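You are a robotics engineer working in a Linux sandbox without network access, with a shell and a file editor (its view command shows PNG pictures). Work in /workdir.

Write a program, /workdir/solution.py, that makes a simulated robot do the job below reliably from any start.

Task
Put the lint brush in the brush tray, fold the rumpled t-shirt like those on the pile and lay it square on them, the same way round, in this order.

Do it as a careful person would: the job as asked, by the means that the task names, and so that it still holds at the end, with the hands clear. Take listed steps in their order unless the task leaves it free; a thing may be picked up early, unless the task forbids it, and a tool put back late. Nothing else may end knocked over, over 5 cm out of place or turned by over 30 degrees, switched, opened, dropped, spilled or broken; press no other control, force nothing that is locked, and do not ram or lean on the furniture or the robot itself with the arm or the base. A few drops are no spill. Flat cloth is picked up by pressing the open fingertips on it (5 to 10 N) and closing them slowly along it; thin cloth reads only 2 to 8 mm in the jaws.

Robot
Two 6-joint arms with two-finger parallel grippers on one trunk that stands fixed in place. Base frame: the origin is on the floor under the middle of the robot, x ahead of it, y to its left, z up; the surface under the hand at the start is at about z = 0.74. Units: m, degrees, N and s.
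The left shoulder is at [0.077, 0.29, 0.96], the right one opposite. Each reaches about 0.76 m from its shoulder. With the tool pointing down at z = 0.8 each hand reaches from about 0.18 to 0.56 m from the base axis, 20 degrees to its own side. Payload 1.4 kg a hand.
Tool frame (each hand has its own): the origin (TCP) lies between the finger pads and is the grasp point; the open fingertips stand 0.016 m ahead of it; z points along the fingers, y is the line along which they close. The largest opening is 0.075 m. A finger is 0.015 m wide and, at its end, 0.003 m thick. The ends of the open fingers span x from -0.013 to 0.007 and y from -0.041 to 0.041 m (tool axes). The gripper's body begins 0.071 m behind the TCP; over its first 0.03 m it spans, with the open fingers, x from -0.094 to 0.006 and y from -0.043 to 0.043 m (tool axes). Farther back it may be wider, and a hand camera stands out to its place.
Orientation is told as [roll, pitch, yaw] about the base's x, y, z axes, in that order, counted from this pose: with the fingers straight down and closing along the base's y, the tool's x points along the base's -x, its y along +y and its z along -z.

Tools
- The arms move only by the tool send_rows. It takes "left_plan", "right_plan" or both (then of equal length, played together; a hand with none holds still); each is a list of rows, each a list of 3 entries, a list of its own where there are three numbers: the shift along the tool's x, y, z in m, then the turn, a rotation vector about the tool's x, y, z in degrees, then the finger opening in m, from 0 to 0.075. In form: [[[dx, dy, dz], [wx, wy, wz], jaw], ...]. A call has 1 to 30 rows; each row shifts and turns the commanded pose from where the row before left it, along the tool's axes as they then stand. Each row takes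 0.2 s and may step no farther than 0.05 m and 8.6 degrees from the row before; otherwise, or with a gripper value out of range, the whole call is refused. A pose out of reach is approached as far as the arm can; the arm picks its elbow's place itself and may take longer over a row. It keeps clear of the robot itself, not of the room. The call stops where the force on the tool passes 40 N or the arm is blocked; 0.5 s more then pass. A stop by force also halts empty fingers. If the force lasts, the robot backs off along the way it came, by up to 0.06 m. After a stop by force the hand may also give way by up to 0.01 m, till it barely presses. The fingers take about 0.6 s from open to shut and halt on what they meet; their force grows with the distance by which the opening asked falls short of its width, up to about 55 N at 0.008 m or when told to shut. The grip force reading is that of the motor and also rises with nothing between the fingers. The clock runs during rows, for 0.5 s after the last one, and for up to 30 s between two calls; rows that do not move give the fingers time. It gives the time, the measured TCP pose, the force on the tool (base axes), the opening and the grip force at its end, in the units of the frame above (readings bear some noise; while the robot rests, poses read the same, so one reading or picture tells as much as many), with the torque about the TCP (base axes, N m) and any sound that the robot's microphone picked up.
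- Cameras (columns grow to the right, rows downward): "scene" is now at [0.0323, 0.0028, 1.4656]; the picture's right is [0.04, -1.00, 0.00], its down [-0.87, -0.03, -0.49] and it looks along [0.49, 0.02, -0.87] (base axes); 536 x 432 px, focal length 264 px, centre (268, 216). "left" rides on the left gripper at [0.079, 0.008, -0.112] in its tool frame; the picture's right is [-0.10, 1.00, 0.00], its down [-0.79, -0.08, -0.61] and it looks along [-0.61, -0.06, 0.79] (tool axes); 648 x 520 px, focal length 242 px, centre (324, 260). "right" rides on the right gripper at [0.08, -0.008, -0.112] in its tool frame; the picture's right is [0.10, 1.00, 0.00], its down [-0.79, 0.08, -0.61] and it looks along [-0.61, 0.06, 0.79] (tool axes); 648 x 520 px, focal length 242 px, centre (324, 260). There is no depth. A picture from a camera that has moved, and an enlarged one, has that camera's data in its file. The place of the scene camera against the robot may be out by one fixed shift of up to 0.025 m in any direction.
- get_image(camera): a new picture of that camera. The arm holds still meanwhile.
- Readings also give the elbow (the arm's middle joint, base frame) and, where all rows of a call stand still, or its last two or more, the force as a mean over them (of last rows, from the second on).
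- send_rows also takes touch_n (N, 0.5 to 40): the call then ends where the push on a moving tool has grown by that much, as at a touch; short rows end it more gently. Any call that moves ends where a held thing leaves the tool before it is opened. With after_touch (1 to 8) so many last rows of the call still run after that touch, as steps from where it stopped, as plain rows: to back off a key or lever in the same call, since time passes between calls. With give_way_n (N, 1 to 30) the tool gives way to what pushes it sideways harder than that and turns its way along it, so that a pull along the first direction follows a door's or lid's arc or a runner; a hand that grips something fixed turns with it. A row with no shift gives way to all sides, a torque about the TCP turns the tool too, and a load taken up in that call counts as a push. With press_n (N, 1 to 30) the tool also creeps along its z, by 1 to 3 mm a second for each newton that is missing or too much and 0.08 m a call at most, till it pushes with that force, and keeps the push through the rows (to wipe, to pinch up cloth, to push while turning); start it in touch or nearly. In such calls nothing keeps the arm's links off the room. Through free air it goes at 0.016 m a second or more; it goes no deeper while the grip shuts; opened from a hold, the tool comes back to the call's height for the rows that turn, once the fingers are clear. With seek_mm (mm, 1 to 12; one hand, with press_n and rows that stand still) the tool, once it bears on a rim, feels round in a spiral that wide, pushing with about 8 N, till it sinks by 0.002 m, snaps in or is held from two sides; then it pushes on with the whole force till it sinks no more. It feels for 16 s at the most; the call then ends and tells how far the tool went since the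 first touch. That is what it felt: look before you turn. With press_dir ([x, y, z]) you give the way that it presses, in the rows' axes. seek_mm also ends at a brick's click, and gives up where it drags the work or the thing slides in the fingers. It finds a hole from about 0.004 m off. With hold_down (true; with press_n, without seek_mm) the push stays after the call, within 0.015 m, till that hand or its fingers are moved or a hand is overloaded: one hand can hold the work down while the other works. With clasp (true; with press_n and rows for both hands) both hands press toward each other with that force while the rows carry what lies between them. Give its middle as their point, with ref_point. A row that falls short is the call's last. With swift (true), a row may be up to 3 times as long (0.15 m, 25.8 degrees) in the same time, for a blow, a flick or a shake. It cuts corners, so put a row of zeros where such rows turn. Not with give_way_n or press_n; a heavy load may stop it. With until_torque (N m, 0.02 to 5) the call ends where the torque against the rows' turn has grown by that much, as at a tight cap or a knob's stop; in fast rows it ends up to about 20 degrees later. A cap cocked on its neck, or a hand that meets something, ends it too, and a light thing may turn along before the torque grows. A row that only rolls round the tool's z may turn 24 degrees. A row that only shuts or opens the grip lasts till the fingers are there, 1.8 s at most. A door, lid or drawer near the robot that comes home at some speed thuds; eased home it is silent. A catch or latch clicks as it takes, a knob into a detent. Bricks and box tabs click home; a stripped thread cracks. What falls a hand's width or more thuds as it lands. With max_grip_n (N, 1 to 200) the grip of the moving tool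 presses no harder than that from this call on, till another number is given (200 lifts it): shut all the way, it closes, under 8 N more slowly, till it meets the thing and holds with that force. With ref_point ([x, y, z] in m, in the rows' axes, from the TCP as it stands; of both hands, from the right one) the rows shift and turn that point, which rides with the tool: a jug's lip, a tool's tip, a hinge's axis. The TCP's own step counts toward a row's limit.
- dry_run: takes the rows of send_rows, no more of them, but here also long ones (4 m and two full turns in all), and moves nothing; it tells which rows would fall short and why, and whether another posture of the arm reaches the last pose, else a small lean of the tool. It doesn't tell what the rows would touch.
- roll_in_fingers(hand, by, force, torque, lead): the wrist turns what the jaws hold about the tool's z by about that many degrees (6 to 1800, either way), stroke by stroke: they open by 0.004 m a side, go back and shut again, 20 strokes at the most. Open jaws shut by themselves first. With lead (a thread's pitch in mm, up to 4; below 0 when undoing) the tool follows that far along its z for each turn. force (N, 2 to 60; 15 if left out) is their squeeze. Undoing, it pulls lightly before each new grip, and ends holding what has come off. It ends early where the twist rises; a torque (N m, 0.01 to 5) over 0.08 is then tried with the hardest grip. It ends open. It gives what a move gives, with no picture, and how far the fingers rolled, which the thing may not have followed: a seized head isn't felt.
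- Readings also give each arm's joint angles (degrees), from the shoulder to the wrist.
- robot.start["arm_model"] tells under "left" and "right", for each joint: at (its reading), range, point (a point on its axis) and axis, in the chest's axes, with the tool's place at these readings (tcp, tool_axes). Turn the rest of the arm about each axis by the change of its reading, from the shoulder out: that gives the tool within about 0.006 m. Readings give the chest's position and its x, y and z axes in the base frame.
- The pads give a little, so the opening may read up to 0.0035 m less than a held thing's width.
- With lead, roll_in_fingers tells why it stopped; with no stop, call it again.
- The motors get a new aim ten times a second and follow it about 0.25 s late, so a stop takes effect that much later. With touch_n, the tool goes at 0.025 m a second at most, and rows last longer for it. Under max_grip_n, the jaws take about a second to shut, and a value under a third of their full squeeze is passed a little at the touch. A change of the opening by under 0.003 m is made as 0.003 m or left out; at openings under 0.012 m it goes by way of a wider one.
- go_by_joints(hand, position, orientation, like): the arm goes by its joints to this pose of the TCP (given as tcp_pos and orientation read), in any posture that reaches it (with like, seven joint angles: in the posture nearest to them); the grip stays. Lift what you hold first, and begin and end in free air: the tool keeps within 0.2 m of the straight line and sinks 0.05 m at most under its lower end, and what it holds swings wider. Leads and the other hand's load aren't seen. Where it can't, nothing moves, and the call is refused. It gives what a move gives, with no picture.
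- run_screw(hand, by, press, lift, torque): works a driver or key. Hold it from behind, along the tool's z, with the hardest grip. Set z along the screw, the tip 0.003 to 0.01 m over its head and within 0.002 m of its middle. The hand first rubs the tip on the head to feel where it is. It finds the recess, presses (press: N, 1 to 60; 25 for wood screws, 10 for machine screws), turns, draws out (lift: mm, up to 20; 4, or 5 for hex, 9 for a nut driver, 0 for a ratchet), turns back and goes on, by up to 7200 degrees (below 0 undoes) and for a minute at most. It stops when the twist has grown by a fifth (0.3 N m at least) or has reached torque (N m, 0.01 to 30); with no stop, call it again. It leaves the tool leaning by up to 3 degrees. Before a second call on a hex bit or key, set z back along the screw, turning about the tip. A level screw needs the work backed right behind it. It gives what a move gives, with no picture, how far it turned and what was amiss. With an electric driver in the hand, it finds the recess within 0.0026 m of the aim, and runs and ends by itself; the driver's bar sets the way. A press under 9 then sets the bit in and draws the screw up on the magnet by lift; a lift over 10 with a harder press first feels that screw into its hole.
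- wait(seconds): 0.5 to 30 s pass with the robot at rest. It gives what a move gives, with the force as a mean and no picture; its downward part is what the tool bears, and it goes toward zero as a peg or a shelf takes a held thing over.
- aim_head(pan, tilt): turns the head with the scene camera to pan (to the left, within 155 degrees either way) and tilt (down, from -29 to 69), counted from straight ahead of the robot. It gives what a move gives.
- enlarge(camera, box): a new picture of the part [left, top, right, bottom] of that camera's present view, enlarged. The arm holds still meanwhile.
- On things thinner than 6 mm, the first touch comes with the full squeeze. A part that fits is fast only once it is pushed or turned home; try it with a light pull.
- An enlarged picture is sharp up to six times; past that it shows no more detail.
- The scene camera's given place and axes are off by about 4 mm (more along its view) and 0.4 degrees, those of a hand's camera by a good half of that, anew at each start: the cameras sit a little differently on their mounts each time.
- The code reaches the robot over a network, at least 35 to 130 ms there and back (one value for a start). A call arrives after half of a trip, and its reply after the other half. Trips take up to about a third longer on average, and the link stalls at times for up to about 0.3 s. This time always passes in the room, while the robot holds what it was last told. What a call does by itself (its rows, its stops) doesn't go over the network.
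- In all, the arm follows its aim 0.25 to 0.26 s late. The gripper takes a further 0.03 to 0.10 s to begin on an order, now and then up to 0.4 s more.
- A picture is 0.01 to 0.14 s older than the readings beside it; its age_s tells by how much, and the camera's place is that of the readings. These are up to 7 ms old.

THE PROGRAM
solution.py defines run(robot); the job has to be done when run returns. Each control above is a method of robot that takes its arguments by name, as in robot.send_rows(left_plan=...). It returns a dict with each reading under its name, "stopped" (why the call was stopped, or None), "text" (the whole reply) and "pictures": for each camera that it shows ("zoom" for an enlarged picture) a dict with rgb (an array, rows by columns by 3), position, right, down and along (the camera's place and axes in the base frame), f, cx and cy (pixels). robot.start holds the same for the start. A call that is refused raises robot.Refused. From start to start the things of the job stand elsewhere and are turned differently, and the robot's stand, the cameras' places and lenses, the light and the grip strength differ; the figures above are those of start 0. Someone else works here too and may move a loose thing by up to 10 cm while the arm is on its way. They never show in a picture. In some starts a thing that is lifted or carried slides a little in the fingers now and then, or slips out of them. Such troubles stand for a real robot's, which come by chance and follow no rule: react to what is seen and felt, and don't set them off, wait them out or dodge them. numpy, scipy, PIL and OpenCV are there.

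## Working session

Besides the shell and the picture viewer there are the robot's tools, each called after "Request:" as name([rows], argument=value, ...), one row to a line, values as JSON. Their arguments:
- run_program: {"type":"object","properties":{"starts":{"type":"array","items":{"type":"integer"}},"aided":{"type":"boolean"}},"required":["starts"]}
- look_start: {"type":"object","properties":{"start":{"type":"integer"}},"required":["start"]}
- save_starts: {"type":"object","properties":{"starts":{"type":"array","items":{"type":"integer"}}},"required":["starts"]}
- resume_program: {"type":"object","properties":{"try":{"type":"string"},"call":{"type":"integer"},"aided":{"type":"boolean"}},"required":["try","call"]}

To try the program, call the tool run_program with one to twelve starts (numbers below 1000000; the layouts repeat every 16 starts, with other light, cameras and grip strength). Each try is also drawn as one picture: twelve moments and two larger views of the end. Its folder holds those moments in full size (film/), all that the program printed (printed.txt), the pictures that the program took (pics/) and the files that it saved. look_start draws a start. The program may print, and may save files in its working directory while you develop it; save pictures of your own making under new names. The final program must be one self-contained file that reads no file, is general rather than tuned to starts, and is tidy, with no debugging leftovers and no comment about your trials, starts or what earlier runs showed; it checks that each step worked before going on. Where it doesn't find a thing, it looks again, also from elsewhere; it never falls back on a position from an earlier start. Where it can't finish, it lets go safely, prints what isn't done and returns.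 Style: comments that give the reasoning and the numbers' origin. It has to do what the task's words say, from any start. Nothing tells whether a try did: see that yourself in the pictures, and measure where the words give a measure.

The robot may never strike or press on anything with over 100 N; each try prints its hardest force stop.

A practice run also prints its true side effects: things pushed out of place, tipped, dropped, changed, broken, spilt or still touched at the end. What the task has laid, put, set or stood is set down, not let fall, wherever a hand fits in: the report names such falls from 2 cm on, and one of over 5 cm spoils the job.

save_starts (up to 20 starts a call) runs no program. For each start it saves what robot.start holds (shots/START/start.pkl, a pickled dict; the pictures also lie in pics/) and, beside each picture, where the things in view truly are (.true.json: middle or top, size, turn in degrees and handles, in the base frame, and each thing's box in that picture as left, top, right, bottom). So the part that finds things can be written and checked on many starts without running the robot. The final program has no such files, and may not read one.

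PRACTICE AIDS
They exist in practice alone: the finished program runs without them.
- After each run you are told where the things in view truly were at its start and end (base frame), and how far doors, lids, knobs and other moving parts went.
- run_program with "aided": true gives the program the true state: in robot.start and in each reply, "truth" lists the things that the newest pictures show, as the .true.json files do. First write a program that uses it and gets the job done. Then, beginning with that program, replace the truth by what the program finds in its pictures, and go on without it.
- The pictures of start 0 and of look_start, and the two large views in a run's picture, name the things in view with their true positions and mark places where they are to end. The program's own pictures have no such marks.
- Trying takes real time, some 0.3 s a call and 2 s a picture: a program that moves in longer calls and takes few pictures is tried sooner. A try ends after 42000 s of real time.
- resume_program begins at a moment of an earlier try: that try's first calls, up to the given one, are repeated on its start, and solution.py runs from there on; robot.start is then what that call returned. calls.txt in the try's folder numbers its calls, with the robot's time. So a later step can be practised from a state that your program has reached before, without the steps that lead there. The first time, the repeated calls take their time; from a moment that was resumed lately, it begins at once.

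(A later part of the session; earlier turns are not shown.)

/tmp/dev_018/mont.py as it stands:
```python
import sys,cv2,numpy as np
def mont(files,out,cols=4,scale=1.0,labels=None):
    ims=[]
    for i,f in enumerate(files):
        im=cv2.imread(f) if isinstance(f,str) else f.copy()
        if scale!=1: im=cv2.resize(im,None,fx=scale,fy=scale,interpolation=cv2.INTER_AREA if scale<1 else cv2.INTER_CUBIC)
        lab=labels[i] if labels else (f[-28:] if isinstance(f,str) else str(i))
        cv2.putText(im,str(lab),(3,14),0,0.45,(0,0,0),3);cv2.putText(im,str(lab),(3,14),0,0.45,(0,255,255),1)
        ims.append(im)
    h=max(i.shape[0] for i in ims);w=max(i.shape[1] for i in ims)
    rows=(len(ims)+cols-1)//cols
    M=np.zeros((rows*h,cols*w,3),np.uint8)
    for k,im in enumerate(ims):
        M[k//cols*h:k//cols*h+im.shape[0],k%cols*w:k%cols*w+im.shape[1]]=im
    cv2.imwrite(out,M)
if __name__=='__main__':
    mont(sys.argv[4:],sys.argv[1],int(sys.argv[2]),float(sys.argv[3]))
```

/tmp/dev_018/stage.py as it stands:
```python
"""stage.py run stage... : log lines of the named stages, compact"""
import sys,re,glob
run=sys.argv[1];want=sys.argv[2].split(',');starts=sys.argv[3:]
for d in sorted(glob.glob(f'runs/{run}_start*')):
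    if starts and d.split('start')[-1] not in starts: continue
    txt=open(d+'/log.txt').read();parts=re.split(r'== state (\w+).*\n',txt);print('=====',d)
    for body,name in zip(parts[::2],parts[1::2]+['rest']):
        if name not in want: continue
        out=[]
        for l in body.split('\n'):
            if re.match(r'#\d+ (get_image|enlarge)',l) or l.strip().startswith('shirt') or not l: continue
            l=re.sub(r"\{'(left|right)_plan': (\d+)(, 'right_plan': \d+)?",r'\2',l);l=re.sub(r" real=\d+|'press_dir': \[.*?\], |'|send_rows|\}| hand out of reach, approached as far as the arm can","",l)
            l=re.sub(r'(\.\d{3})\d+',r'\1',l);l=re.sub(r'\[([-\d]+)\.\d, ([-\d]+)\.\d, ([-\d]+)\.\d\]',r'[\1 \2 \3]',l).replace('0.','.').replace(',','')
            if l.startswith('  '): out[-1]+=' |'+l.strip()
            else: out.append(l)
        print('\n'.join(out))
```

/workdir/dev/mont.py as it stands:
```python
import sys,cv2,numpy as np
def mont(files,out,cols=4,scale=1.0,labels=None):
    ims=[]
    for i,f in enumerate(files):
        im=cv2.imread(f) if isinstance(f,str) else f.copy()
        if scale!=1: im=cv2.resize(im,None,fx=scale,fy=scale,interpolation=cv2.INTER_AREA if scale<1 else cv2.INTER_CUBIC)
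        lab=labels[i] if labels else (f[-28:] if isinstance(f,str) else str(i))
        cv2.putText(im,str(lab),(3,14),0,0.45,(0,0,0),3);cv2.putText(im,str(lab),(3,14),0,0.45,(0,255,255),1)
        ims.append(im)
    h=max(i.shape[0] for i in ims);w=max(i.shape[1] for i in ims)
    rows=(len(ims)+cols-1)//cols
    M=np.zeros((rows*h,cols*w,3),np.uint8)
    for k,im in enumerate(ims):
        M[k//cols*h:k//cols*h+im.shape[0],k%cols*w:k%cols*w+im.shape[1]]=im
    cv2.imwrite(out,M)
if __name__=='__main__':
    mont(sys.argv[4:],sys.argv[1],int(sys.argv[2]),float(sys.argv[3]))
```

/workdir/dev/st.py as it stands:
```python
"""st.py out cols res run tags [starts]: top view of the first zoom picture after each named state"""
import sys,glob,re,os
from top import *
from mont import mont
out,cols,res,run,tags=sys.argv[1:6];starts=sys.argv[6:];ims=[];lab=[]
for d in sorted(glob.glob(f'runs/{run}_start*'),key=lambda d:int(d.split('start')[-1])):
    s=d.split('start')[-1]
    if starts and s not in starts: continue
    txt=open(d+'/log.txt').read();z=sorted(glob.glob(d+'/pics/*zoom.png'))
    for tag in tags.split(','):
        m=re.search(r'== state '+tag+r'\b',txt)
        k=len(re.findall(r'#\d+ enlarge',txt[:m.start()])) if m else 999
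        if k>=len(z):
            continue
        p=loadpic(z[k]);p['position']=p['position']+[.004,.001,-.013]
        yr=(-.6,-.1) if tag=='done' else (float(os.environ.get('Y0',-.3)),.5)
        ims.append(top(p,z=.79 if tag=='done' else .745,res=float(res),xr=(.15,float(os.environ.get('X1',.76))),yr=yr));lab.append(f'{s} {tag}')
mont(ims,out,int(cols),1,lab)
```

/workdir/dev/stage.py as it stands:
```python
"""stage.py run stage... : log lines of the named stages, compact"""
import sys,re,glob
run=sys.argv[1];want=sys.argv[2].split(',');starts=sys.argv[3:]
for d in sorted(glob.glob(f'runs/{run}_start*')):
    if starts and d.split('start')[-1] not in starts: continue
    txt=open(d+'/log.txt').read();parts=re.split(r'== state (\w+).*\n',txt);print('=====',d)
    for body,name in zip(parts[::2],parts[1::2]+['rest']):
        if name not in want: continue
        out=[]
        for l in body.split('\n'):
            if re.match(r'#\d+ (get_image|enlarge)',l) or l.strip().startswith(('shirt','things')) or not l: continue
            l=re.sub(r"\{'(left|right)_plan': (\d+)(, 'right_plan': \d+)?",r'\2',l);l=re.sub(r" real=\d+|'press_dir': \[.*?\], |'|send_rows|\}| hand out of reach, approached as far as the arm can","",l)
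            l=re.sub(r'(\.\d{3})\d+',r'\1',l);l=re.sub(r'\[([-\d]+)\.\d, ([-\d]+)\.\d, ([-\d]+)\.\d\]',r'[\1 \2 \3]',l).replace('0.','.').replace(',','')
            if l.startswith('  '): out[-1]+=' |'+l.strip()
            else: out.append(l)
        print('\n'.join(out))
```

Request:
run_program(starts=[0,1,2,3,4,5], aided=true)

```text
start 0: the program ran to its end; ended at 343 s after 192 calls; force stops 0; side effects: none; picture: runs/031_start0/film.png
truly, at the start (base frame, m): lint brush middle [0.439, 0.333, 0.752], turned -24.0 degrees; brush tray top [0.726, -0.392, 0.744], turned -59.0 degrees; cleanroom t-shirt middle [0.451, -0.041, 0.754], its own corners (two of the hem, then the upper outer ends) [[0.212, 0.164, 0.742], [0.201, -0.19, 0.764], [0.577, -0.237, 0.743], [0.594, 0.231, 0.747]], the middle of its top edge [0.597, -0.049, 0.77], 44% lying open; folded cleanroom t-shirt middle [0.367, -0.396, 0.769], turned -89.0 degrees; folded cleanroom t-shirt middle [0.385, -0.403, 0.749], turned -91.0 degrees
truly, at the end (base frame, m): lint brush middle [0.739, -0.386, 0.756], turned -57.0 degrees; brush tray top [0.726, -0.392, 0.744], turned -59.0 degrees; cleanroom t-shirt middle [0.333, -0.431, 0.796], its own corners (two of the hem, then the upper outer ends) [[0.487, -0.322, 0.789], [0.548, -0.452, 0.792], [0.282, -0.396, 0.808], [0.146, -0.492, 0.69]], the middle of its top edge [0.434, -0.533, 0.803], 29% lying open; folded cleanroom t-shirt middle [0.366, -0.397, 0.769], turned -89.0 degrees; folded cleanroom t-shirt middle [0.384, -0.403, 0.749], turned -91.0 degrees
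Brush: stopped in row 6 (right hand): the held thing left the tool; the commanded pose is now the measured one
(array([ 0.35751298, -0.22615447]), array([4.41670234e-04, 9.99999902e-01]), np.float64(0.6610000000000006))

start 1: the program ran to its end; ended at 283 s after 155 calls; force stops 0; side effects: none; picture: runs/031_start1/film.png
truly, at the start (base frame, m): lint brush middle [0.401, 0.337, 0.752], turned -8.0 degrees; brush tray top [0.686, -0.323, 0.744], turned -90.0 degrees; cleanroom t-shirt middle [0.451, -0.041, 0.754], its own corners (two of the hem, then the upper outer ends) [[0.212, 0.164, 0.742], [0.201, -0.19, 0.764], [0.577, -0.237, 0.743], [0.594, 0.231, 0.747]], the middle of its top edge [0.597, -0.049, 0.77], 44% lying open; folded cleanroom t-shirt middle [0.367, -0.396, 0.769], turned -89.0 degrees; folded cleanroom t-shirt middle [0.385, -0.403, 0.749], turned -91.0 degrees
truly, at the end (base frame, m): lint brush middle [0.684, -0.31, 0.756], turned -90.0 degrees; brush tray top [0.686, -0.323, 0.744], turned -90.0 degrees; cleanroom t-shirt middle [0.372, -0.023, 0.754], its own corners (two of the hem, then the upper outer ends) [[0.356, -0.116, 0.781], [0.464, -0.101, 0.783], [0.338, -0.069, 0.756], [0.422, -0.085, 0.745]], the middle of its top edge [0.364, -0.195, 0.742], 26% lying open; folded cleanroom t-shirt middle [0.367, -0.396, 0.769], turned -89.0 degrees; folded cleanroom t-shirt middle [0.385, -0.403, 0.749], turned -91.0 degrees
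(array([ 0.37325392, -0.20856356]), array([-0.00314354,  0.99999506]), np.float64(0.6490000000000007))
Trouble('a pose was out of reach') ['                   for up, z, lean, back in stops] for h, sign in (("left", 1), ("right", -1))}, step=step, **how)', '                   ^^^^^^^^^^^^^^^^^^^^^^^^^^^^^^^^^^^^^^^^^^^^^^^^^^^^^^^^^^^^^^^^^^^^^^^^^^^^^^^^^^^^^^^^^^^^^^^', '  File "/workdir/dev/motion.py", line 97, in must']

start 2: the program ran to its end; ended at 347 s after 183 calls; force stops 0; side effects: none; picture: runs/031_start2/film.png
truly, at the start (base frame, m): lint brush middle [0.332, 0.304, 0.752], turned -35.0 degrees; brush tray top [0.738, -0.373, 0.744], turned -80.0 degrees; cleanroom t-shirt middle [0.451, -0.041, 0.754], its own corners (two of the hem, then the upper outer ends) [[0.212, 0.164, 0.742], [0.201, -0.19, 0.764], [0.577, -0.237, 0.743], [0.594, 0.231, 0.747]], the middle of its top edge [0.597, -0.049, 0.77], 44% lying open; folded cleanroom t-shirt middle [0.367, -0.396, 0.769], turned -89.0 degrees; folded cleanroom t-shirt middle [0.385, -0.403, 0.749], turned -91.0 degrees
truly, at the end (base frame, m): lint brush middle [0.742, -0.368, 0.756], turned -84.0 degrees; brush tray top [0.737, -0.373, 0.744], turned -80.0 degrees; cleanroom t-shirt middle [0.323, -0.34, 0.797], its own corners (two of the hem, then the upper outer ends) [[0.487, -0.364, 0.817], [0.51, -0.546, 0.763], [0.282, -0.285, 0.78], [0.27, -0.332, 0.823]], the middle of its top edge [0.426, -0.33, 0.811], 29% lying open; folded cleanroom t-shirt middle [0.367, -0.396, 0.769], turned -89.0 degrees; folded cleanroom t-shirt middle [0.385, -0.403, 0.749], turned -91.0 degrees
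(array([ 0.38979656, -0.25247165]), array([-0.03793106,  0.99928036]), np.float64(0.6750000000000004))

start 3: the program ran to its end; ended at 154 s after 99 calls; force stops 2, the hardest at 40 N; side effects: none; picture: runs/031_start3/film.png
truly, at the start (base frame, m): lint brush middle [0.41, 0.292, 0.752], turned 5.0 degrees; cleanroom t-shirt middle [0.451, -0.041, 0.754], its own corners (two of the hem, then the upper outer ends) [[0.212, 0.164, 0.742], [0.201, -0.19, 0.764], [0.577, -0.237, 0.743], [0.594, 0.231, 0.747]], the middle of its top edge [0.597, -0.049, 0.77], 44% lying open; folded cleanroom t-shirt middle [0.367, -0.396, 0.769], turned -89.0 degrees; folded cleanroom t-shirt middle [0.385, -0.403, 0.749], turned -91.0 degrees
truly, at the end (base frame, m): lint brush middle [0.345, 0.224, 0.752], turned -7.0 degrees; brush tray top [0.685, -0.365, 0.744], turned -86.0 degrees; cleanroom t-shirt middle [0.451, -0.041, 0.754], its own corners (two of the hem, then the upper outer ends) [[0.212, 0.164, 0.742], [0.201, -0.19, 0.764], [0.577, -0.237, 0.743], [0.594, 0.231, 0.747]], the middle of its top edge [0.597, -0.049, 0.77], 44% lying open; folded cleanroom t-shirt middle [0.367, -0.396, 0.769], turned -89.0 degrees; folded cleanroom t-shirt middle [0.385, -0.403, 0.749], turned -91.0 degrees
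Brush: the fingers missed the brush's handle
Brush: the fingers missed the brush's handle
Brush: the fingers missed the brush's handle
Brush: the fingers missed the brush's handle
Trouble('the brush is not in its tray') ["    stow_brush(b);dbg.state(b,'brush')", '    ~~~~~~~~~~^^^', '  File "/workdir/dev/brush.py", line 151, in stow_brush']

start 4: the program ran to its end; ended at 215 s after 119 calls; force stops 0; side effects: none; picture: runs/031_start4/film.png
truly, at the start (base frame, m): lint brush middle [0.328, 0.245, 0.752], turned -20.0 degrees; cleanroom t-shirt middle [0.451, -0.041, 0.754], its own corners (two of the hem, then the upper outer ends) [[0.212, 0.164, 0.742], [0.201, -0.19, 0.764], [0.577, -0.237, 0.743], [0.594, 0.231, 0.747]], the middle of its top edge [0.597, -0.049, 0.77], 44% lying open; folded cleanroom t-shirt middle [0.367, -0.396, 0.769], turned -89.0 degrees; folded cleanroom t-shirt middle [0.385, -0.403, 0.749], turned -91.0 degrees
truly, at the end (base frame, m): lint brush middle [0.752, -0.356, 0.756], turned -102.0 degrees; brush tray top [0.734, -0.345, 0.744], turned -102.0 degrees; cleanroom t-shirt middle [0.369, 0.077, 0.749], its own corners (two of the hem, then the upper outer ends) [[0.303, 0.419, 0.75], [0.498, 0.425, 0.747], [0.446, -0.093, 0.759], [0.409, -0.118, 0.746]], the middle of its top edge [0.382, -0.227, 0.742], 53% lying open; folded cleanroom t-shirt middle [0.367, -0.396, 0.769], turned -89.0 degrees; folded cleanroom t-shirt middle [0.385, -0.403, 0.749], turned -91.0 degrees
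Trouble('a pose was out of reach') ['    body.must({h: way[1:] for h, way in ways.items()}, step=0.025)', '    ~~~~~~~~~^^^^^^^^^^^^^^^^^^^^^^^^^^^^^^^^^^^^^^^^^^^^^^^^^^^^^', '  File "/workdir/dev/motion.py", line 97, in must']

start 5: the program ran to its end; ended at 179 s after 107 calls; force stops 0; side effects: none; picture: runs/031_start5/film.png
truly, at the start (base frame, m): lint brush middle [0.399, 0.276, 0.752], turned 18.0 degrees; cleanroom t-shirt middle [0.451, -0.041, 0.754], its own corners (two of the hem, then the upper outer ends) [[0.212, 0.164, 0.742], [0.201, -0.19, 0.764], [0.577, -0.237, 0.743], [0.594, 0.231, 0.747]], the middle of its top edge [0.597, -0.049, 0.77], 44% lying open; folded cleanroom t-shirt middle [0.367, -0.396, 0.769], turned -89.0 degrees; folded cleanroom t-shirt middle [0.385, -0.403, 0.749], turned -91.0 degrees
truly, at the end (base frame, m): lint brush middle [0.779, -0.306, 0.766], turned -79.0 degrees; brush tray top [0.754, -0.31, 0.744], turned -79.0 degrees; cleanroom t-shirt middle [0.409, 0.08, 0.747], its own corners (two of the hem, then the upper outer ends) [[0.533, 0.448, 0.742], [0.328, 0.42, 0.746], [0.424, -0.127, 0.747], [0.669, -0.059, 0.742]], the middle of its top edge [0.404, -0.22, 0.742], 66% lying open; folded cleanroom t-shirt middle [0.367, -0.396, 0.769], turned -89.0 degrees; folded cleanroom t-shirt middle [0.385, -0.403, 0.749], turned -91.0 degrees
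Trouble('stopped in row 2 (left hand): the arm was blocked; the commanded pose is now the measured one') ['    self.body.must(ways, step=step, rest=rest, **how)', '    ~~~~~~~~~~~~~~^^^^^^^^^^^^^^^^^^^^^^^^^^^^^^^^^^^', '  File "/workdir/dev/motion.py", line 97, in must']
```

```bash
cd /workdir; python3 dev/st.py view/a.png 4 0.0019 031 down,up,flat,strip; X1=.62 python3 dev/st.py view/b.png 4 0.0016 031 pleat,packet,done
```

```text
(no output)
```

View /workdir/view/a.png

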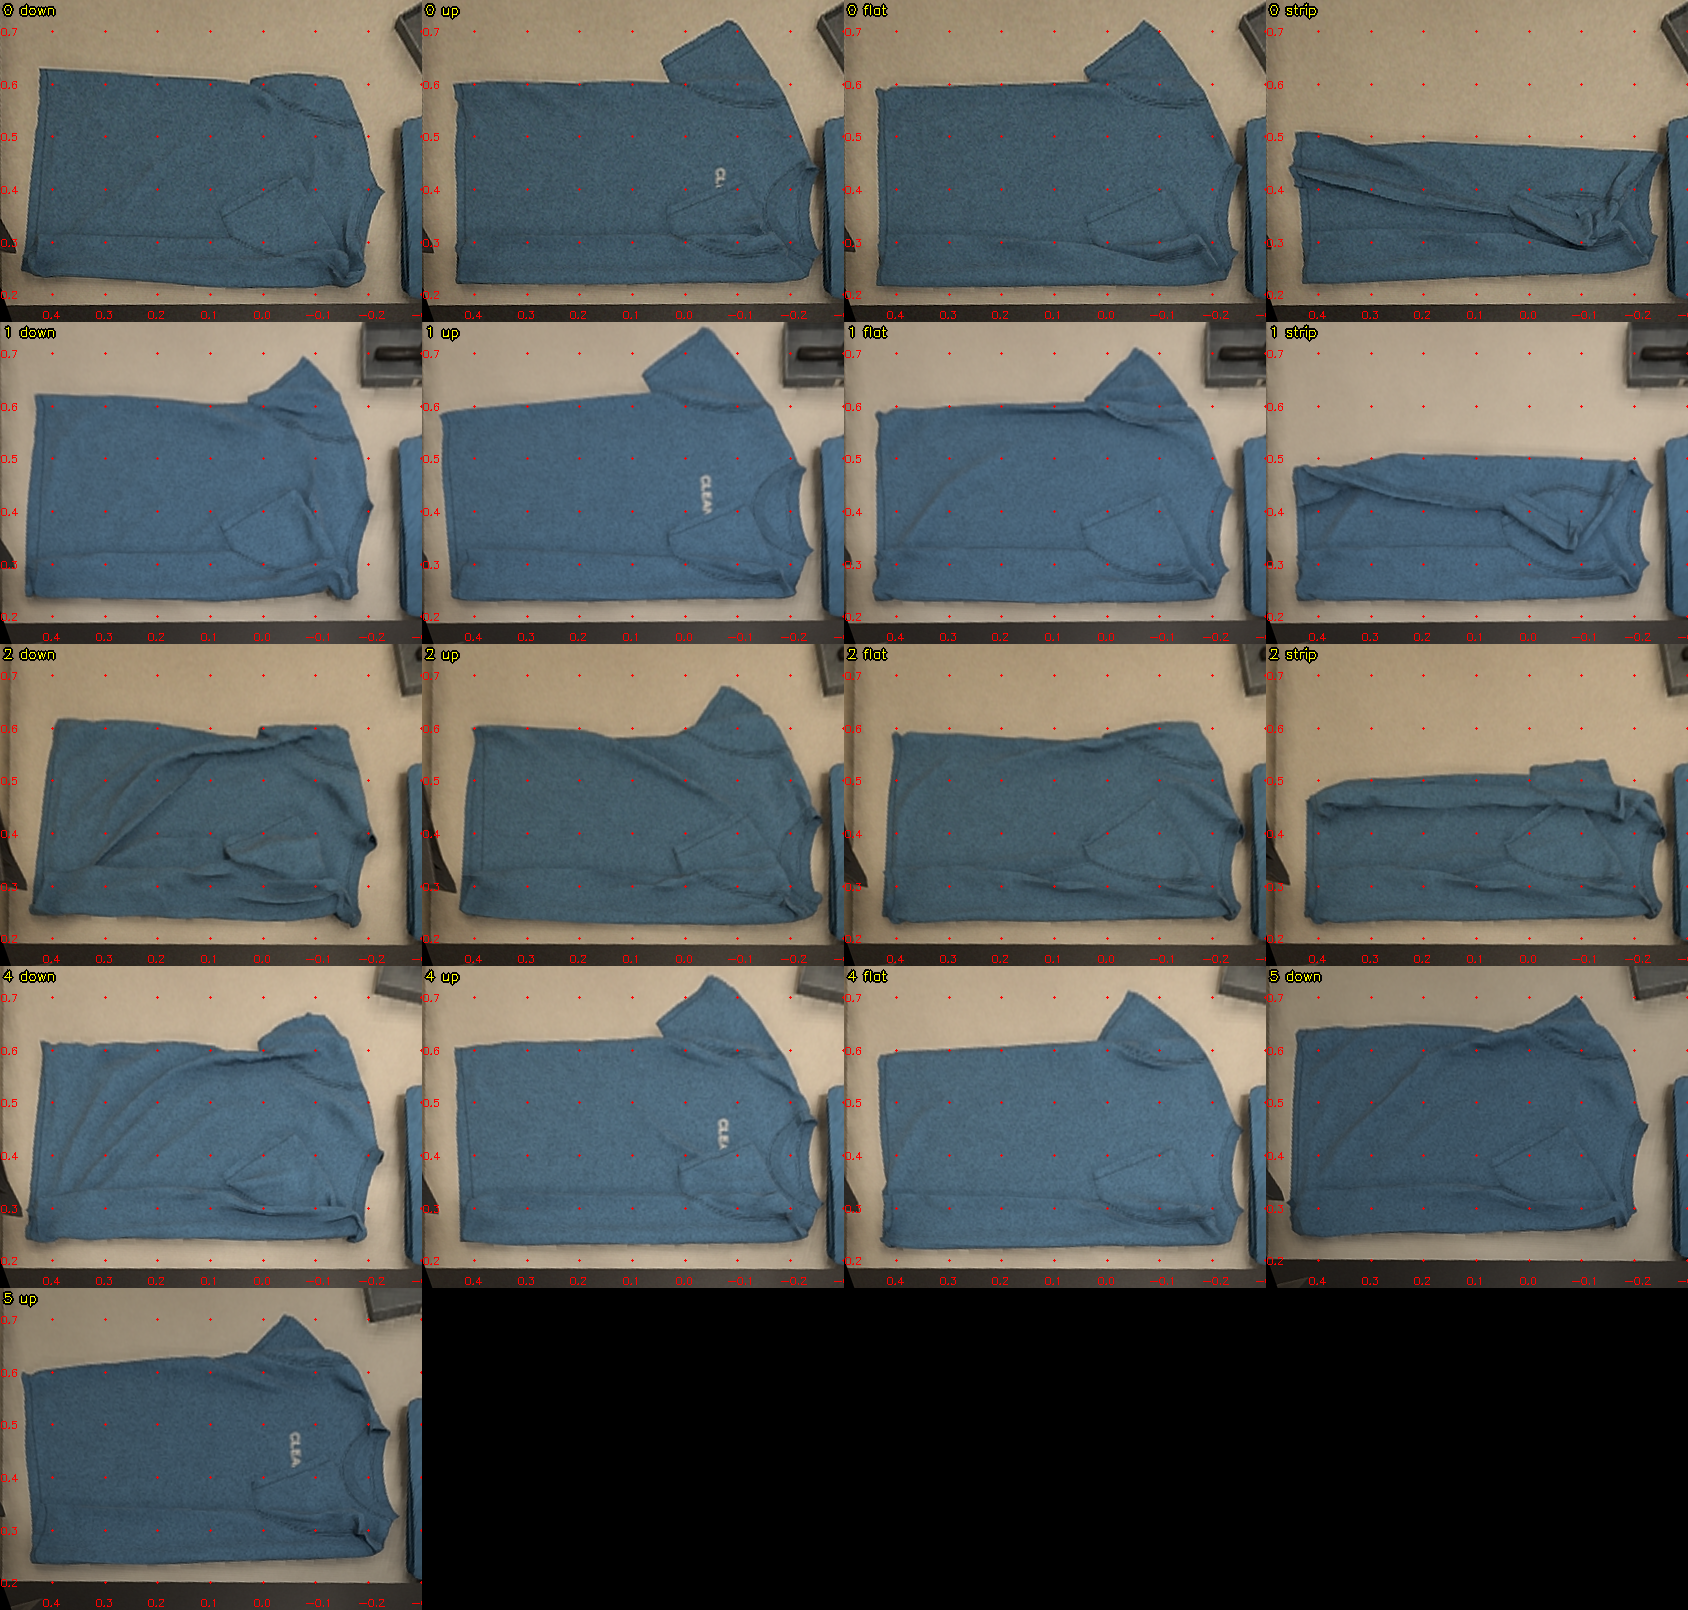

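View /workdir/view/b.png

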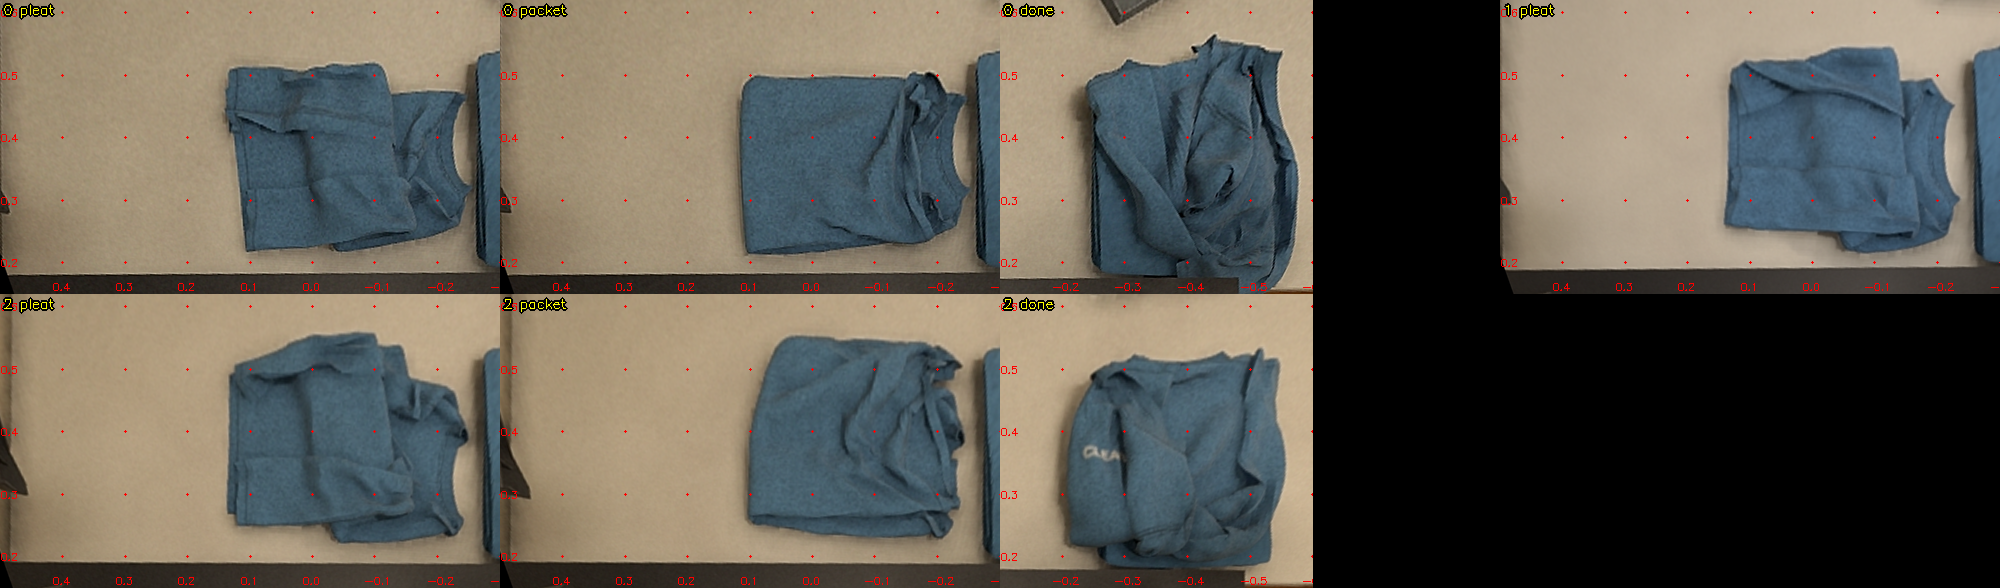

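```bash
cd /workdir; python3 dev/stage.py 031 done 0 2 | cut -c1-250; python3 dev/stage.py 031 strip 0 1 | cut -c1-250; python3 dev/stage.py 031 rest 1 4 5 | cut -c1-330 | grep -B3 -A1 '!!\|STOP\|====='
```

```text
===== runs/031_start0
packet 93.3 .272 .365 [ .231 -.167] [ .468 -.228]
#165  16 t=297.7 |l [.248 -.161 .812] [6 -8 -82] F [-5 14 -0] w .055 g .0
sight left [ .245 -.166] [-.011 -.015] .018
#167  2 t=298.7 |l [.228 -.175 .780] [6 -8 -82] F [-0 6 2] w .055 g .1
#168  2 t=299.7 |l [.229 -.180 .764] [6 -8 -82] F [0 1 2] w .055 g .1
#169  10 press_n: 6 max_grip_n: 35 t=304.8 |l [.241 -.179 .762] [10 -8 -82] F [-2 8 10] w .005 g 32.1
#170  2 t=305.7 |l [.230 -.171 .785] [7 -5 -82] F [0 5 -2] w .005 g 3.9
#171  5 t=307.3 |l [.229 -.169 .788] [-7 -39 -77] F [1 -7 -2] w .005 g 3.9
#172  16 t=311.1 |r [.466 -.211 .825] [4 -0 8] F [-7 -2 1] w .074 g .1
sight right [ .467 -.202] [-.014 -.009] .018
#174  2 t=312.1 |r [.458 -.211 .785] [5 -1 8] F [1 0 4] w .074 g .1
#175  1 t=312.8 |r [.456 -.211 .778] [5 -2 8] F [5 1 1] w .074 g .0
#176  1 t=313.6 |r [.451 -.212 .776] [5 -1 8] F [5 2 1] w .074 g .0
#177  2 t=314.6 |r [.452 -.210 .769] [6 -2 8] F [0 2 5] w .074 g .0
#178  10 press_n: 6 max_grip_n: 35 t=319.9 |r [.449 -.204 .759] [8 -1 8] F [-2 0 10] w .005 g 34.0
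#179  2 t=32.9 |r [.437 -.212 .796] [6 1 8] F [-0 0 -3] w .005 g 32.4
carry {left: array([ .233 -.181]) right: array([ .452 -.211]) {left: array([ .453 -.279]) right: array([ .501 -.499]) .299
#180  12 t=324.1 |l [.237 -.088 1.137] [-40 -8 -7] F [2 -3 3] w .005 g 3.1 |r [.440 -.126 1.118] [15 -32 -3] F [2 1 0] w .005 g 31.4
#182  20 t=328.7 |l [.168 -.270 1.119] [-58 -3 -0] F [1 -2 -1] w .005 g 3.2 |r [.210 -.480 1.140] [15 -24 -87] F [1 -0 2] w .004 g 3.4
#185  23 t=334.0 |l [.451 -.266 .835] [-64 -10 5] F [-4 4 1] w .005 g 3.2 |r [.498 -.493 .845] [-0 -0 -83] F [5 -3 2] w .004 g 3.0
#188  10 t=337.1 |l [.429 -.197 .901] [-65 -10 5] F [6 -7 -3] w .030 g .1 |r [.537 -.491 .922] [17 -10 -85] F [-0 -0 -0] w .029 g .0
#189  10 t=339.7 |l [.303 .001 1.009] [-0 -9 -44] F [1 0 -0] w .030 g .1
#190  11 t=342.6 |l [.198 .334 1.038] [0 -15 -0] F [2 -3 3] w .075 g .1 |r [.184 -.479 1.014] [-1 -11 -49] F [4 -1 3] w .074 g .1
===== runs/031_start2
packet 87.1 .309 .338 [ .233 -.170] [ .500 -.228]
#158  16 t=298.2 |l [.241 -.158 .815] [6 -5 -88] F [-4 16 0] w .056 g .0
sight left [ .247 -.171] [-.017 -.012] .01
#160  2 t=299.4 |l [.227 -.18 .782] [6 -5 -88] F [-2 12 -0] w .056 g .1
#161  2 t=30.6 |l [.227 -.181 .767] [6 -5 -88] F [-2 11 3] w .056 g .1
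#162  10 press_n: 6 max_grip_n: 35 t=305.4 |l [.237 -.181 .767] [9 -5 -88] F [0 -0 9] w .005 g 36.2
#163  2 t=306.4 |l [.232 -.177 .808] [7 -4 -88] F [1 -1 0] w .005 g 34.8
#164  5 t=308.2 |l [.228 -.167 .796] [-6 -40 -78] F [2 -8 -2] w .005 g 34.5
#165  16 t=312.1 |r [.493 -.200 .828] [4 -0 1] F [-7 -1 0] w .075 g .1
sight right [ .502 -.201] [-.024 -.001] .033
#167  2 t=313.3 |r [.479 -.203 .779] [4 -0 1] F [5 0 1] w .075 g .1
#168  2 t=314.5 |r [.479 -.203 .759] [4 -1 1] F [-4 -1 4] w .075 g .0
#169  10 press_n: 6 max_grip_n: 35 t=324.2 |r [.480 -.192 .757] [7 -1 1] F [-1 -0 10] w .005 g 37.9
#170  2 t=325.3 |r [.469 -.200 .789] [5 1 1] F [4 0 -3] w .005 g 37.3
carry {left: array([ .230 -.182]) right: array([ .477 -.201]) {left: array([ .463 -.259]) right: array([ .483   -.515]) .286
#171  12 t=328.3 |l [.231 -.090 1.106] [-41 -8 -8] F [0 0 -0] w .005 g 33.2 |r [.459 -.119 1.105] [16 -35 -5] F [-4 -2 -7] w .005 g 37.7
#173  21 t=333.3 |l [.185 -.259 1.093] [-56 -3 -0] F [1 -4 -1] w .005 g 33.7 |r [.195 -.494 1.133] [11 -21 -87] F [2 -1 2] w .004 g 35.1
#176  21 t=338.5 |l [.458 -.255 .825] [-63 -10 4] F [-5 4 2] w .005 g 33.6 |r [.474 -.513 .850] [0 -1 -85] F [-0 -0 1] w .004 g 34.8
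#179  10 t=341.6 |l [.435 -.184 .887] [-62 -9 5] F [1 -3 -2] w .03 g .1 |r [.509 -.512 .926] [14 -10 -86] F [2 -2 -1] w .029 g .1
#180  9 t=344.0 |l [.3 -.001 .990] [-1 -9 -44] F [4 -4 2] w .03 g .0
#181  11 t=346.9 |l [.197 .330 1.018] [0 -15 -0] F [2 -2 2] w .075 g .0 |r [.172 -.475 1.018] [-1 -11 -51] F [2 -2 2] w .074 g .0
===== runs/031_start0
far [.217 .141] 9.5 collar [np.float64(.058) np.float64(.22)] corner [.588 .438] tip [ .718 -.072] [ .688 -.106]
#117  23 t=202.0 |l [.566 .425 .826] [0 -14 5] F [-15 -4 -0] w .045 g .1 |r [.671 -.111 .812] [-1 -40 23] F [-15 -3 0] w .039 g .0
sight left [.572 .43 ] [ .006 -.005] .014
sight right [ .688 -.1  ] [-.006 -.007] .013
#120  2 t=203.3 |l [.571 .427 .779] [0 -15 5] F [0 -0 2] w .045 g .0 |r [.657 -.114 .764] [-1 -40 23] F [-2 -0 -1] w .039 g .1
#121  1 t=204.0 |l [.566 .424 .770] [0 -14 5] F [7 1 0] w .045 g .1 |r [.655 -.116 .765] [-0 -40 23] F [9 2 -3] w .039 g .1
#122  1 t=204.8 |l [.565 .423 .770] [0 -14 5] F [-3 -1 -0] w .045 g .1 |r [.654 -.116 .769] [-0 -39 23] F [2 0 -2] w .039 g .0
#123  2 t=205.7 |l [.572 .424 .761] [0 -15 4] F [-3 0 3] w .045 g .0 |r [.663 -.115 .773] [-1 -42 23] F [-3 -1 1] w .039 g .1
#124  10 press_n: 6 max_grip_n: 35 t=212.5 |l [.575 .421 .759] [-0 -16 5] F [-0 0 10] w .002 g 34.2 |r [.693 -.103 .754] [-1 -47 24] F [-9 -2 8] w .003 g 32.6
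#125  2 t=213.4 |l [.553 .416 .776] [-1 -12 5] F [0 -0 -4] w .002 g 34.2 |r [.667 -.111 .761] [-0 -40 23] F [15 4 -4] w .003 g 32.0
#126  1 t=214.3 |r [.667 -.111 .792] [-0 -39 23] F [-7 -2 -2] w .003 g 32.2
#127  23 t=219.5 |l [.444 .421 .795] [-0 12 0] F [-0 -1 2] w .002 g 33.7 |r [.319 -.108 .795] [-0 13 0] F [1 -0 1] w .002 g 31.6
#128  8 t=221.8 |l [.432 .420 .873] [0 12 0] F [-0 -0 -3] w .025 g .0 |r [.308 -.110 .876] [-2 16 -0] F [0 1 -2] w .024 g .1
#129  12 t=224.8 |l [.201 .334 1.035] [0 -16 0] F [2 -3 1] w .075 g .0 |r [.181 -.481 1.023] [-1 -11 -49] F [2 -2 2] w .074 g .1
===== runs/031_start1
far [.23  .117] 89.8 collar [np.float64(.06) np.float64(.208)] corner [.586 .438] tip [ .706 -.062] [ .688 -.086]
#103  23 t=182.6 |l [.559 .424 .822] [0 -12 5] F [-5 -1 -0] w .045 g .1 |r [.672 -.092 .822] [0 -42 22] F [-16 -4 0] w .04 g .0
sight left [.57 .43] [-.007 -.007] .014
sight right [ .688 -.08 ] [-.001 -.005] .01
#106  2 t=183.7 |l [.560 .424 .783] [0 -13 5] F [-5 -1 1] w .045 g .1 |r [.662 -.093 .772] [0 -42 22] F [-5 -3 2] w .04 g .0
#107  1 t=184.5 |l [.551 .421 .769] [0 -12 5] F [6 1 0] w .045 g .0
#108  1 t=185.2 |l [.552 .422 .773] [0 -12 5] F [-6 -0 -0] w .045 g .1
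#109  2 t=186.2 |l [.559 .424 .761] [0 -13 5] F [-0 -0 2] w .045 g .1 |r [.667 -.091 .760] [0 -43 22] F [-11 -4 4] w .04 g .0
#110  10 press_n: 6 max_grip_n: 35 t=192.0 |l [.562 .419 .755] [-0 -15 5] F [3 -0 9] w .002 g 34.4 |r [.694 -.079 .759] [0 -49 22] F [-8 -3 8] w .002 g 33.8
#111  2 t=192.9 |l [.541 .415 .780] [-0 -10 5] F [7 0 -3] w .002 g 33.9 |r [.667 -.087 .765] [0 -41 21] F [6 2 -4] w .002 g 33.4
#112  23 t=198.1 |l [.460 .420 .791] [-0 13 0] F [-11 -3 0] w .002 g 33.7 |r [.346 -.082 .784] [0 14 0] F [7 2 -1] w .002 g 33.8
#113  8 t=205.6 |l [.452 .420 .872] [1 9 0] F [13 4 0] w .025 g .1 |r [.339 -.081 .867] [-0 15 -0] F [1 1 -1] w .024 g .0
#114  13 t=208.8 |l [.2 .331 1.031] [0 -15 0] F [3 -2 2] w .075 g .1 |r [.181 -.481 1.008] [-0 -10 -49] F [3 -1 1] w .075 g .2
===== runs/031_start1
hem {left: array([.506 .128]) right: array([.264 .14 ]) {left: array([.468 .132 ]) right: array([.301 .136])
--
#144  10 press_n: 6 max_grip_n: 35 t=259.7 |l [.436 .117 .759] [-5 -2 -12] F [-3 0 9] w .005 g 34.5
#145  2 t=26.7 |l [.427 .125 .794] [-4 0 -12] F [-0 1 -2] w .005 g 34.6
#146  12 t=263.9 |l [.427 .188 1.147] [-14 -45 -31] F [0 -2 -2] w .005 g 34.3 |r [.293 .165 1.139] [53 -35 19] F [-0 0 -3] w .004 g 33.2
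#148  20 t=267.3 !!left: row 14 (row 14: the arm would meet the other arm; short by .007 m and 1.0 degrees) |l [.438 -.077 .891] [-23 -19 -27] F [-9 7 -2] w .005 g 34.0 |r [.300 -.088 .893] [15 -4 35] F [0 0 2] w .004 g 33.0
#149  7 t=269.3 |l [.440 -.082 .776] [-23 -19 -27] F [0 -0 3] w .005 g 33.9 |r [.301 -.089 .773] [16 -4 35] F [0 1 5] w .004 g 33.4
#150  1 t=275.3 |l [.441 -.082 .776] [-23 -20 -27] F [0 0 2] w .045 g .1 |r [.299 -.086 .775] [16 -4 35] F [-0 0 1] w .044 g .1
#151  4 t=276.1 !!right: row 1 (row 1: the arm would meet the other arm; short by .031 m and 2.0 degrees) |l [.437 -.078 .788] [-23 -18 -27] F [6 -5 -3] w .045 g .1 |r [.298 -.086 .775] [17 -4 35] F [0 0 1] w .044 g .1
#152  14 t=279.4 |r [.18 -.480 1.003] [-0 -11 -50] F [2 -3 1] w .075 g .1
#153  14 t=282.8 |l [.199 .333 1.034] [0 -15 0] F [1 -0 2] w .075 g .0
===== runs/031_start4
far [.226 .138] 9.8 collar [np.float64(.062) np.float64(.218)] corner [.586 .432] tip [ .708 -.054] [ .688 -.084]
--
#97  1 t=174.7 |l [.558 .428 .765] [0 -13 5] F [5 1 -0] w .045 g .0 |r [.692 -.055 .774] [0 -47 22] F [9 2 -0] w .039 g .2
#98  1 t=175.4 |l [.562 .429 .776] [0 -13 5] F [-13 -3 -0] w .045 g .0 |r [.691 -.057 .773] [0 -47 22] F [1 0 0] w .039 g .0
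#99  2 t=176.5 |l [.568 .430 .762] [0 -15 5] F [8 1 2] w .045 g .0 |r [.694 -.055 .771] [0 -49 22] F [-2 -2 4] w .039 g .1
#100  10 press_n: 6 max_grip_n: 35 t=183.8 !!right: row 7 (row 7: the arm is stretched; short by .0 m and .0 degrees) |l [.570 .427 .759] [-0 -16 5] F [5 0 9] w .013 g .6 |r [.719 -.045 .770] [0 -54 22] F [0 0 6] w .012 g .3
#101  2 t=185.2 !!right: row 1 (row 1: the arm is stretched; short by .024 m and .0 degrees) |l [.561 .424 .766] [-0 -14 5] F [-3 -1 -0] w .003 g 3.7 |r [.719 -.045 .771] [0 -54 22] F [0 -1 3] w .002 g 49.4
#102  1 t=186.1 |l [.555 .424 .780] [-0 -12 5] F [8 1 -2] w .003 g 3.1
--
#109  2 t=19.9 |l [.560 .436 .768] [0 -14 5] F [5 1 0] w .044 g .0 |r [.672 -.082 .769] [0 -41 21] F [8 2 3] w .039 g .0
#110  10 press_n: 8 max_grip_n: 35 t=195.2 |l [.560 .433 .759] [0 -16 4] F [4 0 10] w .003 g 31.8 |r [.690 -.075 .768] [0 -45 21] F [-5 -2 8] w .003 g 3.6
#111  2 t=196.3 |l [.541 .430 .780] [-0 -12 5] F [-3 -2 -2] w .003 g 31.5 |r [.669 -.084 .777] [0 -37 21] F [-7 -3 2] w .003 g 31.1
#112  23 t=199.8 !!right: row 14 (row 14: joint 4 at its end (1 is at the shoulder); short by .007 m and 3.0 degrees) |l [.494 .433 .838] [0 1 2] F [5 1 0] w .003 g 31.1 |r [.481 -.075 .935] [3 -8 9] F [1 0 -0] w .003 g 31.4
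#113  9 t=202.1 |l [.491 .434 .771] [0 1 2] F [3 -0 1] w .003 g 31.3 |r [.451 -.086 .773] [2 -4 9] F [1 0 2] w .003 g 3.9
--
#115  4 t=209.1 |l [.489 .435 .917] [3 -8 2] F [10 3 2] w .045 g .0 |r [.461 -.084 .916] [5 -11 9] F [9 6 1] w .045 g .0
#116  9 t=211.4 |l [.197 .335 1.022] [1 -14 -0] F [2 -2 2] w .075 g .0
#117  14 t=214.8 |r [.165 -.483 1.037] [-5 -9 -49] F [3 -2 2] w .075 g .1
===== runs/031_start5
turn area .262 [ .488 -.238] .013 .176 .683 5.265 [.506 .450] [ .562 -.196]
#84  23 t=149.5 |l [.486 .430 .831] [-3 0 4] F [-12 -6 0] w .054 g .0 |r [.542 -.193 .819] [-0 -6 20] F [-7 -1 0] w .046 g .0
sight left [.507 .439] [-.03  .  ] .03
sight right [ .561 -.187] [-.028  .013] .01
#87  2 t=15.6 STOP stopped in row 2 (left hand): the arm was blocked; the commanded pose is now the measured one |l [.49 .431 .815] [-3 -0 3] F [-0 -0 -0] w .054 g .1 |r [.538 -.183 .8] [-0 -6 20] F [-6 -1 0] w .046 g .1
#88  1 t=151.6 STOP stopped in row 1 (left hand): the arm was blocked; the commanded pose is now the measured one |l [.482 .430 .800] [-3 -0 3] F [-6 -3 -0] w .054 g .0 |r [.532 -.182 .783] [-0 -5 20] F [-9 -2 -0] w .046 g .0
#89  2 t=152.6 |l [.488 .432 .787] [-3 -1 3] F [1 -0 1] w .054 g .0 |r [.540 -.180 .774] [-0 -6 20] F [-0 0 1] w .046 g .0
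--
#97  2 t=163.3 |l [.479 .434 .762] [-2 -2 3] F [2 -3 3] w .052 g .2
#98  10 press_n: 8 max_grip_n: 35 t=167.8 |l [.481 .429 .755] [-4 -3 3] F [0 -4 10] w .003 g 37.2
#99  2 t=168.7 |l [.460 .424 .776] [-5 1 3] F [-2 -2 -2] w .003 g 37.2
#100  5 t=169.6 STOP stopped in row 2 (left hand): the arm was blocked; the commanded pose is now the measured one |l [.462 .422 .791] [-5 1 3] F [-2 -1 0] w .003 g 36.9 |r [.535 -.171 .806] [1 -6 22] F [-2 -0 -0] w .002 g 37.2
#101  2 t=17.8 |l [.465 .423 .772] [-5 1 3] F [-0 -0 1] w .003 g 36.8 |r [.533 -.172 .770] [0 -6 22] F [-11 -2 1] w .002 g 36.3
```

```bash
cd /workdir; ls runs/024_start4/pics/*.png runs/023_start4/pics/*.png | tr '\n' ' '; ls runs/031_start0/pics/*.png | tail -14 | tr '\n' ' '; ls runs/031_start2/pics/*.png | tail -14 | tr '\n' ' '
```

```text
runs/023_start4/pics/133_zoom.png runs/023_start4/pics/135_left.png runs/023_start4/pics/144_right.png runs/023_start4/pics/152_scene.png runs/023_start4/pics/154_left.png runs/023_start4/pics/155_right.png runs/023_start4/pics/156_scene.png runs/023_start4/pics/160_zoom.png runs/023_start4/pics/163_left.png runs/023_start4/pics/164_right.png runs/023_start4/pics/172_right.png runs/023_start4/pics/181_right.png runs/024_start4/pics/133_zoom.png runs/024_start4/pics/135_left.png runs/024_start4/pics/143_right.png runs/024_start4/pics/152_scene.png runs/024_start4/pics/153_left.png runs/024_start4/pics/155_left.png runs/024_start4/pics/156_right.png runs/024_start4/pics/157_scene.png runs/024_start4/pics/162_zoom.png runs/024_start4/pics/165_left.png runs/024_start4/pics/166_right.png runs/024_start4/pics/175_right.png runs/024_start4/pics/181_right.png runs/031_start0/pics/172_zoom.png runs/031_start0/pics/174_right.png runs/031_start0/pics/183_left.png runs/031_start0/pics/192_scene.png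 runs/031_start0/pics/197_zoom.png runs/031_start0/pics/199_left.png runs/031_start0/pics/207_right.png runs/031_start0/pics/215_scene.png runs/031_start0/pics/217_scene.png runs/031_start0/pics/218_right.png runs/031_start0/pics/220_scene.png runs/031_start0/pics/221_right.png runs/031_start0/pics/225_zoom.png runs/031_start0/pics/226_zoom.png runs/031_start2/pics/158_right.png runs/031_start2/pics/168_left.png runs/031_start2/pics/176_left.png runs/031_start2/pics/183_scene.png runs/031_start2/pics/187_zoom.png runs/031_start2/pics/190_left.png runs/031_start2/pics/197_right.png runs/031_start2/pics/204_scene.png runs/031_start2/pics/206_scene.png runs/031_start2/pics/207_right.png runs/031_start2/pics/209_scene.png runs/031_start2/pics/210_right.png runs/031_start2/pics/214_zoom.png runs/031_start2/pics/215_zoom.png 
```

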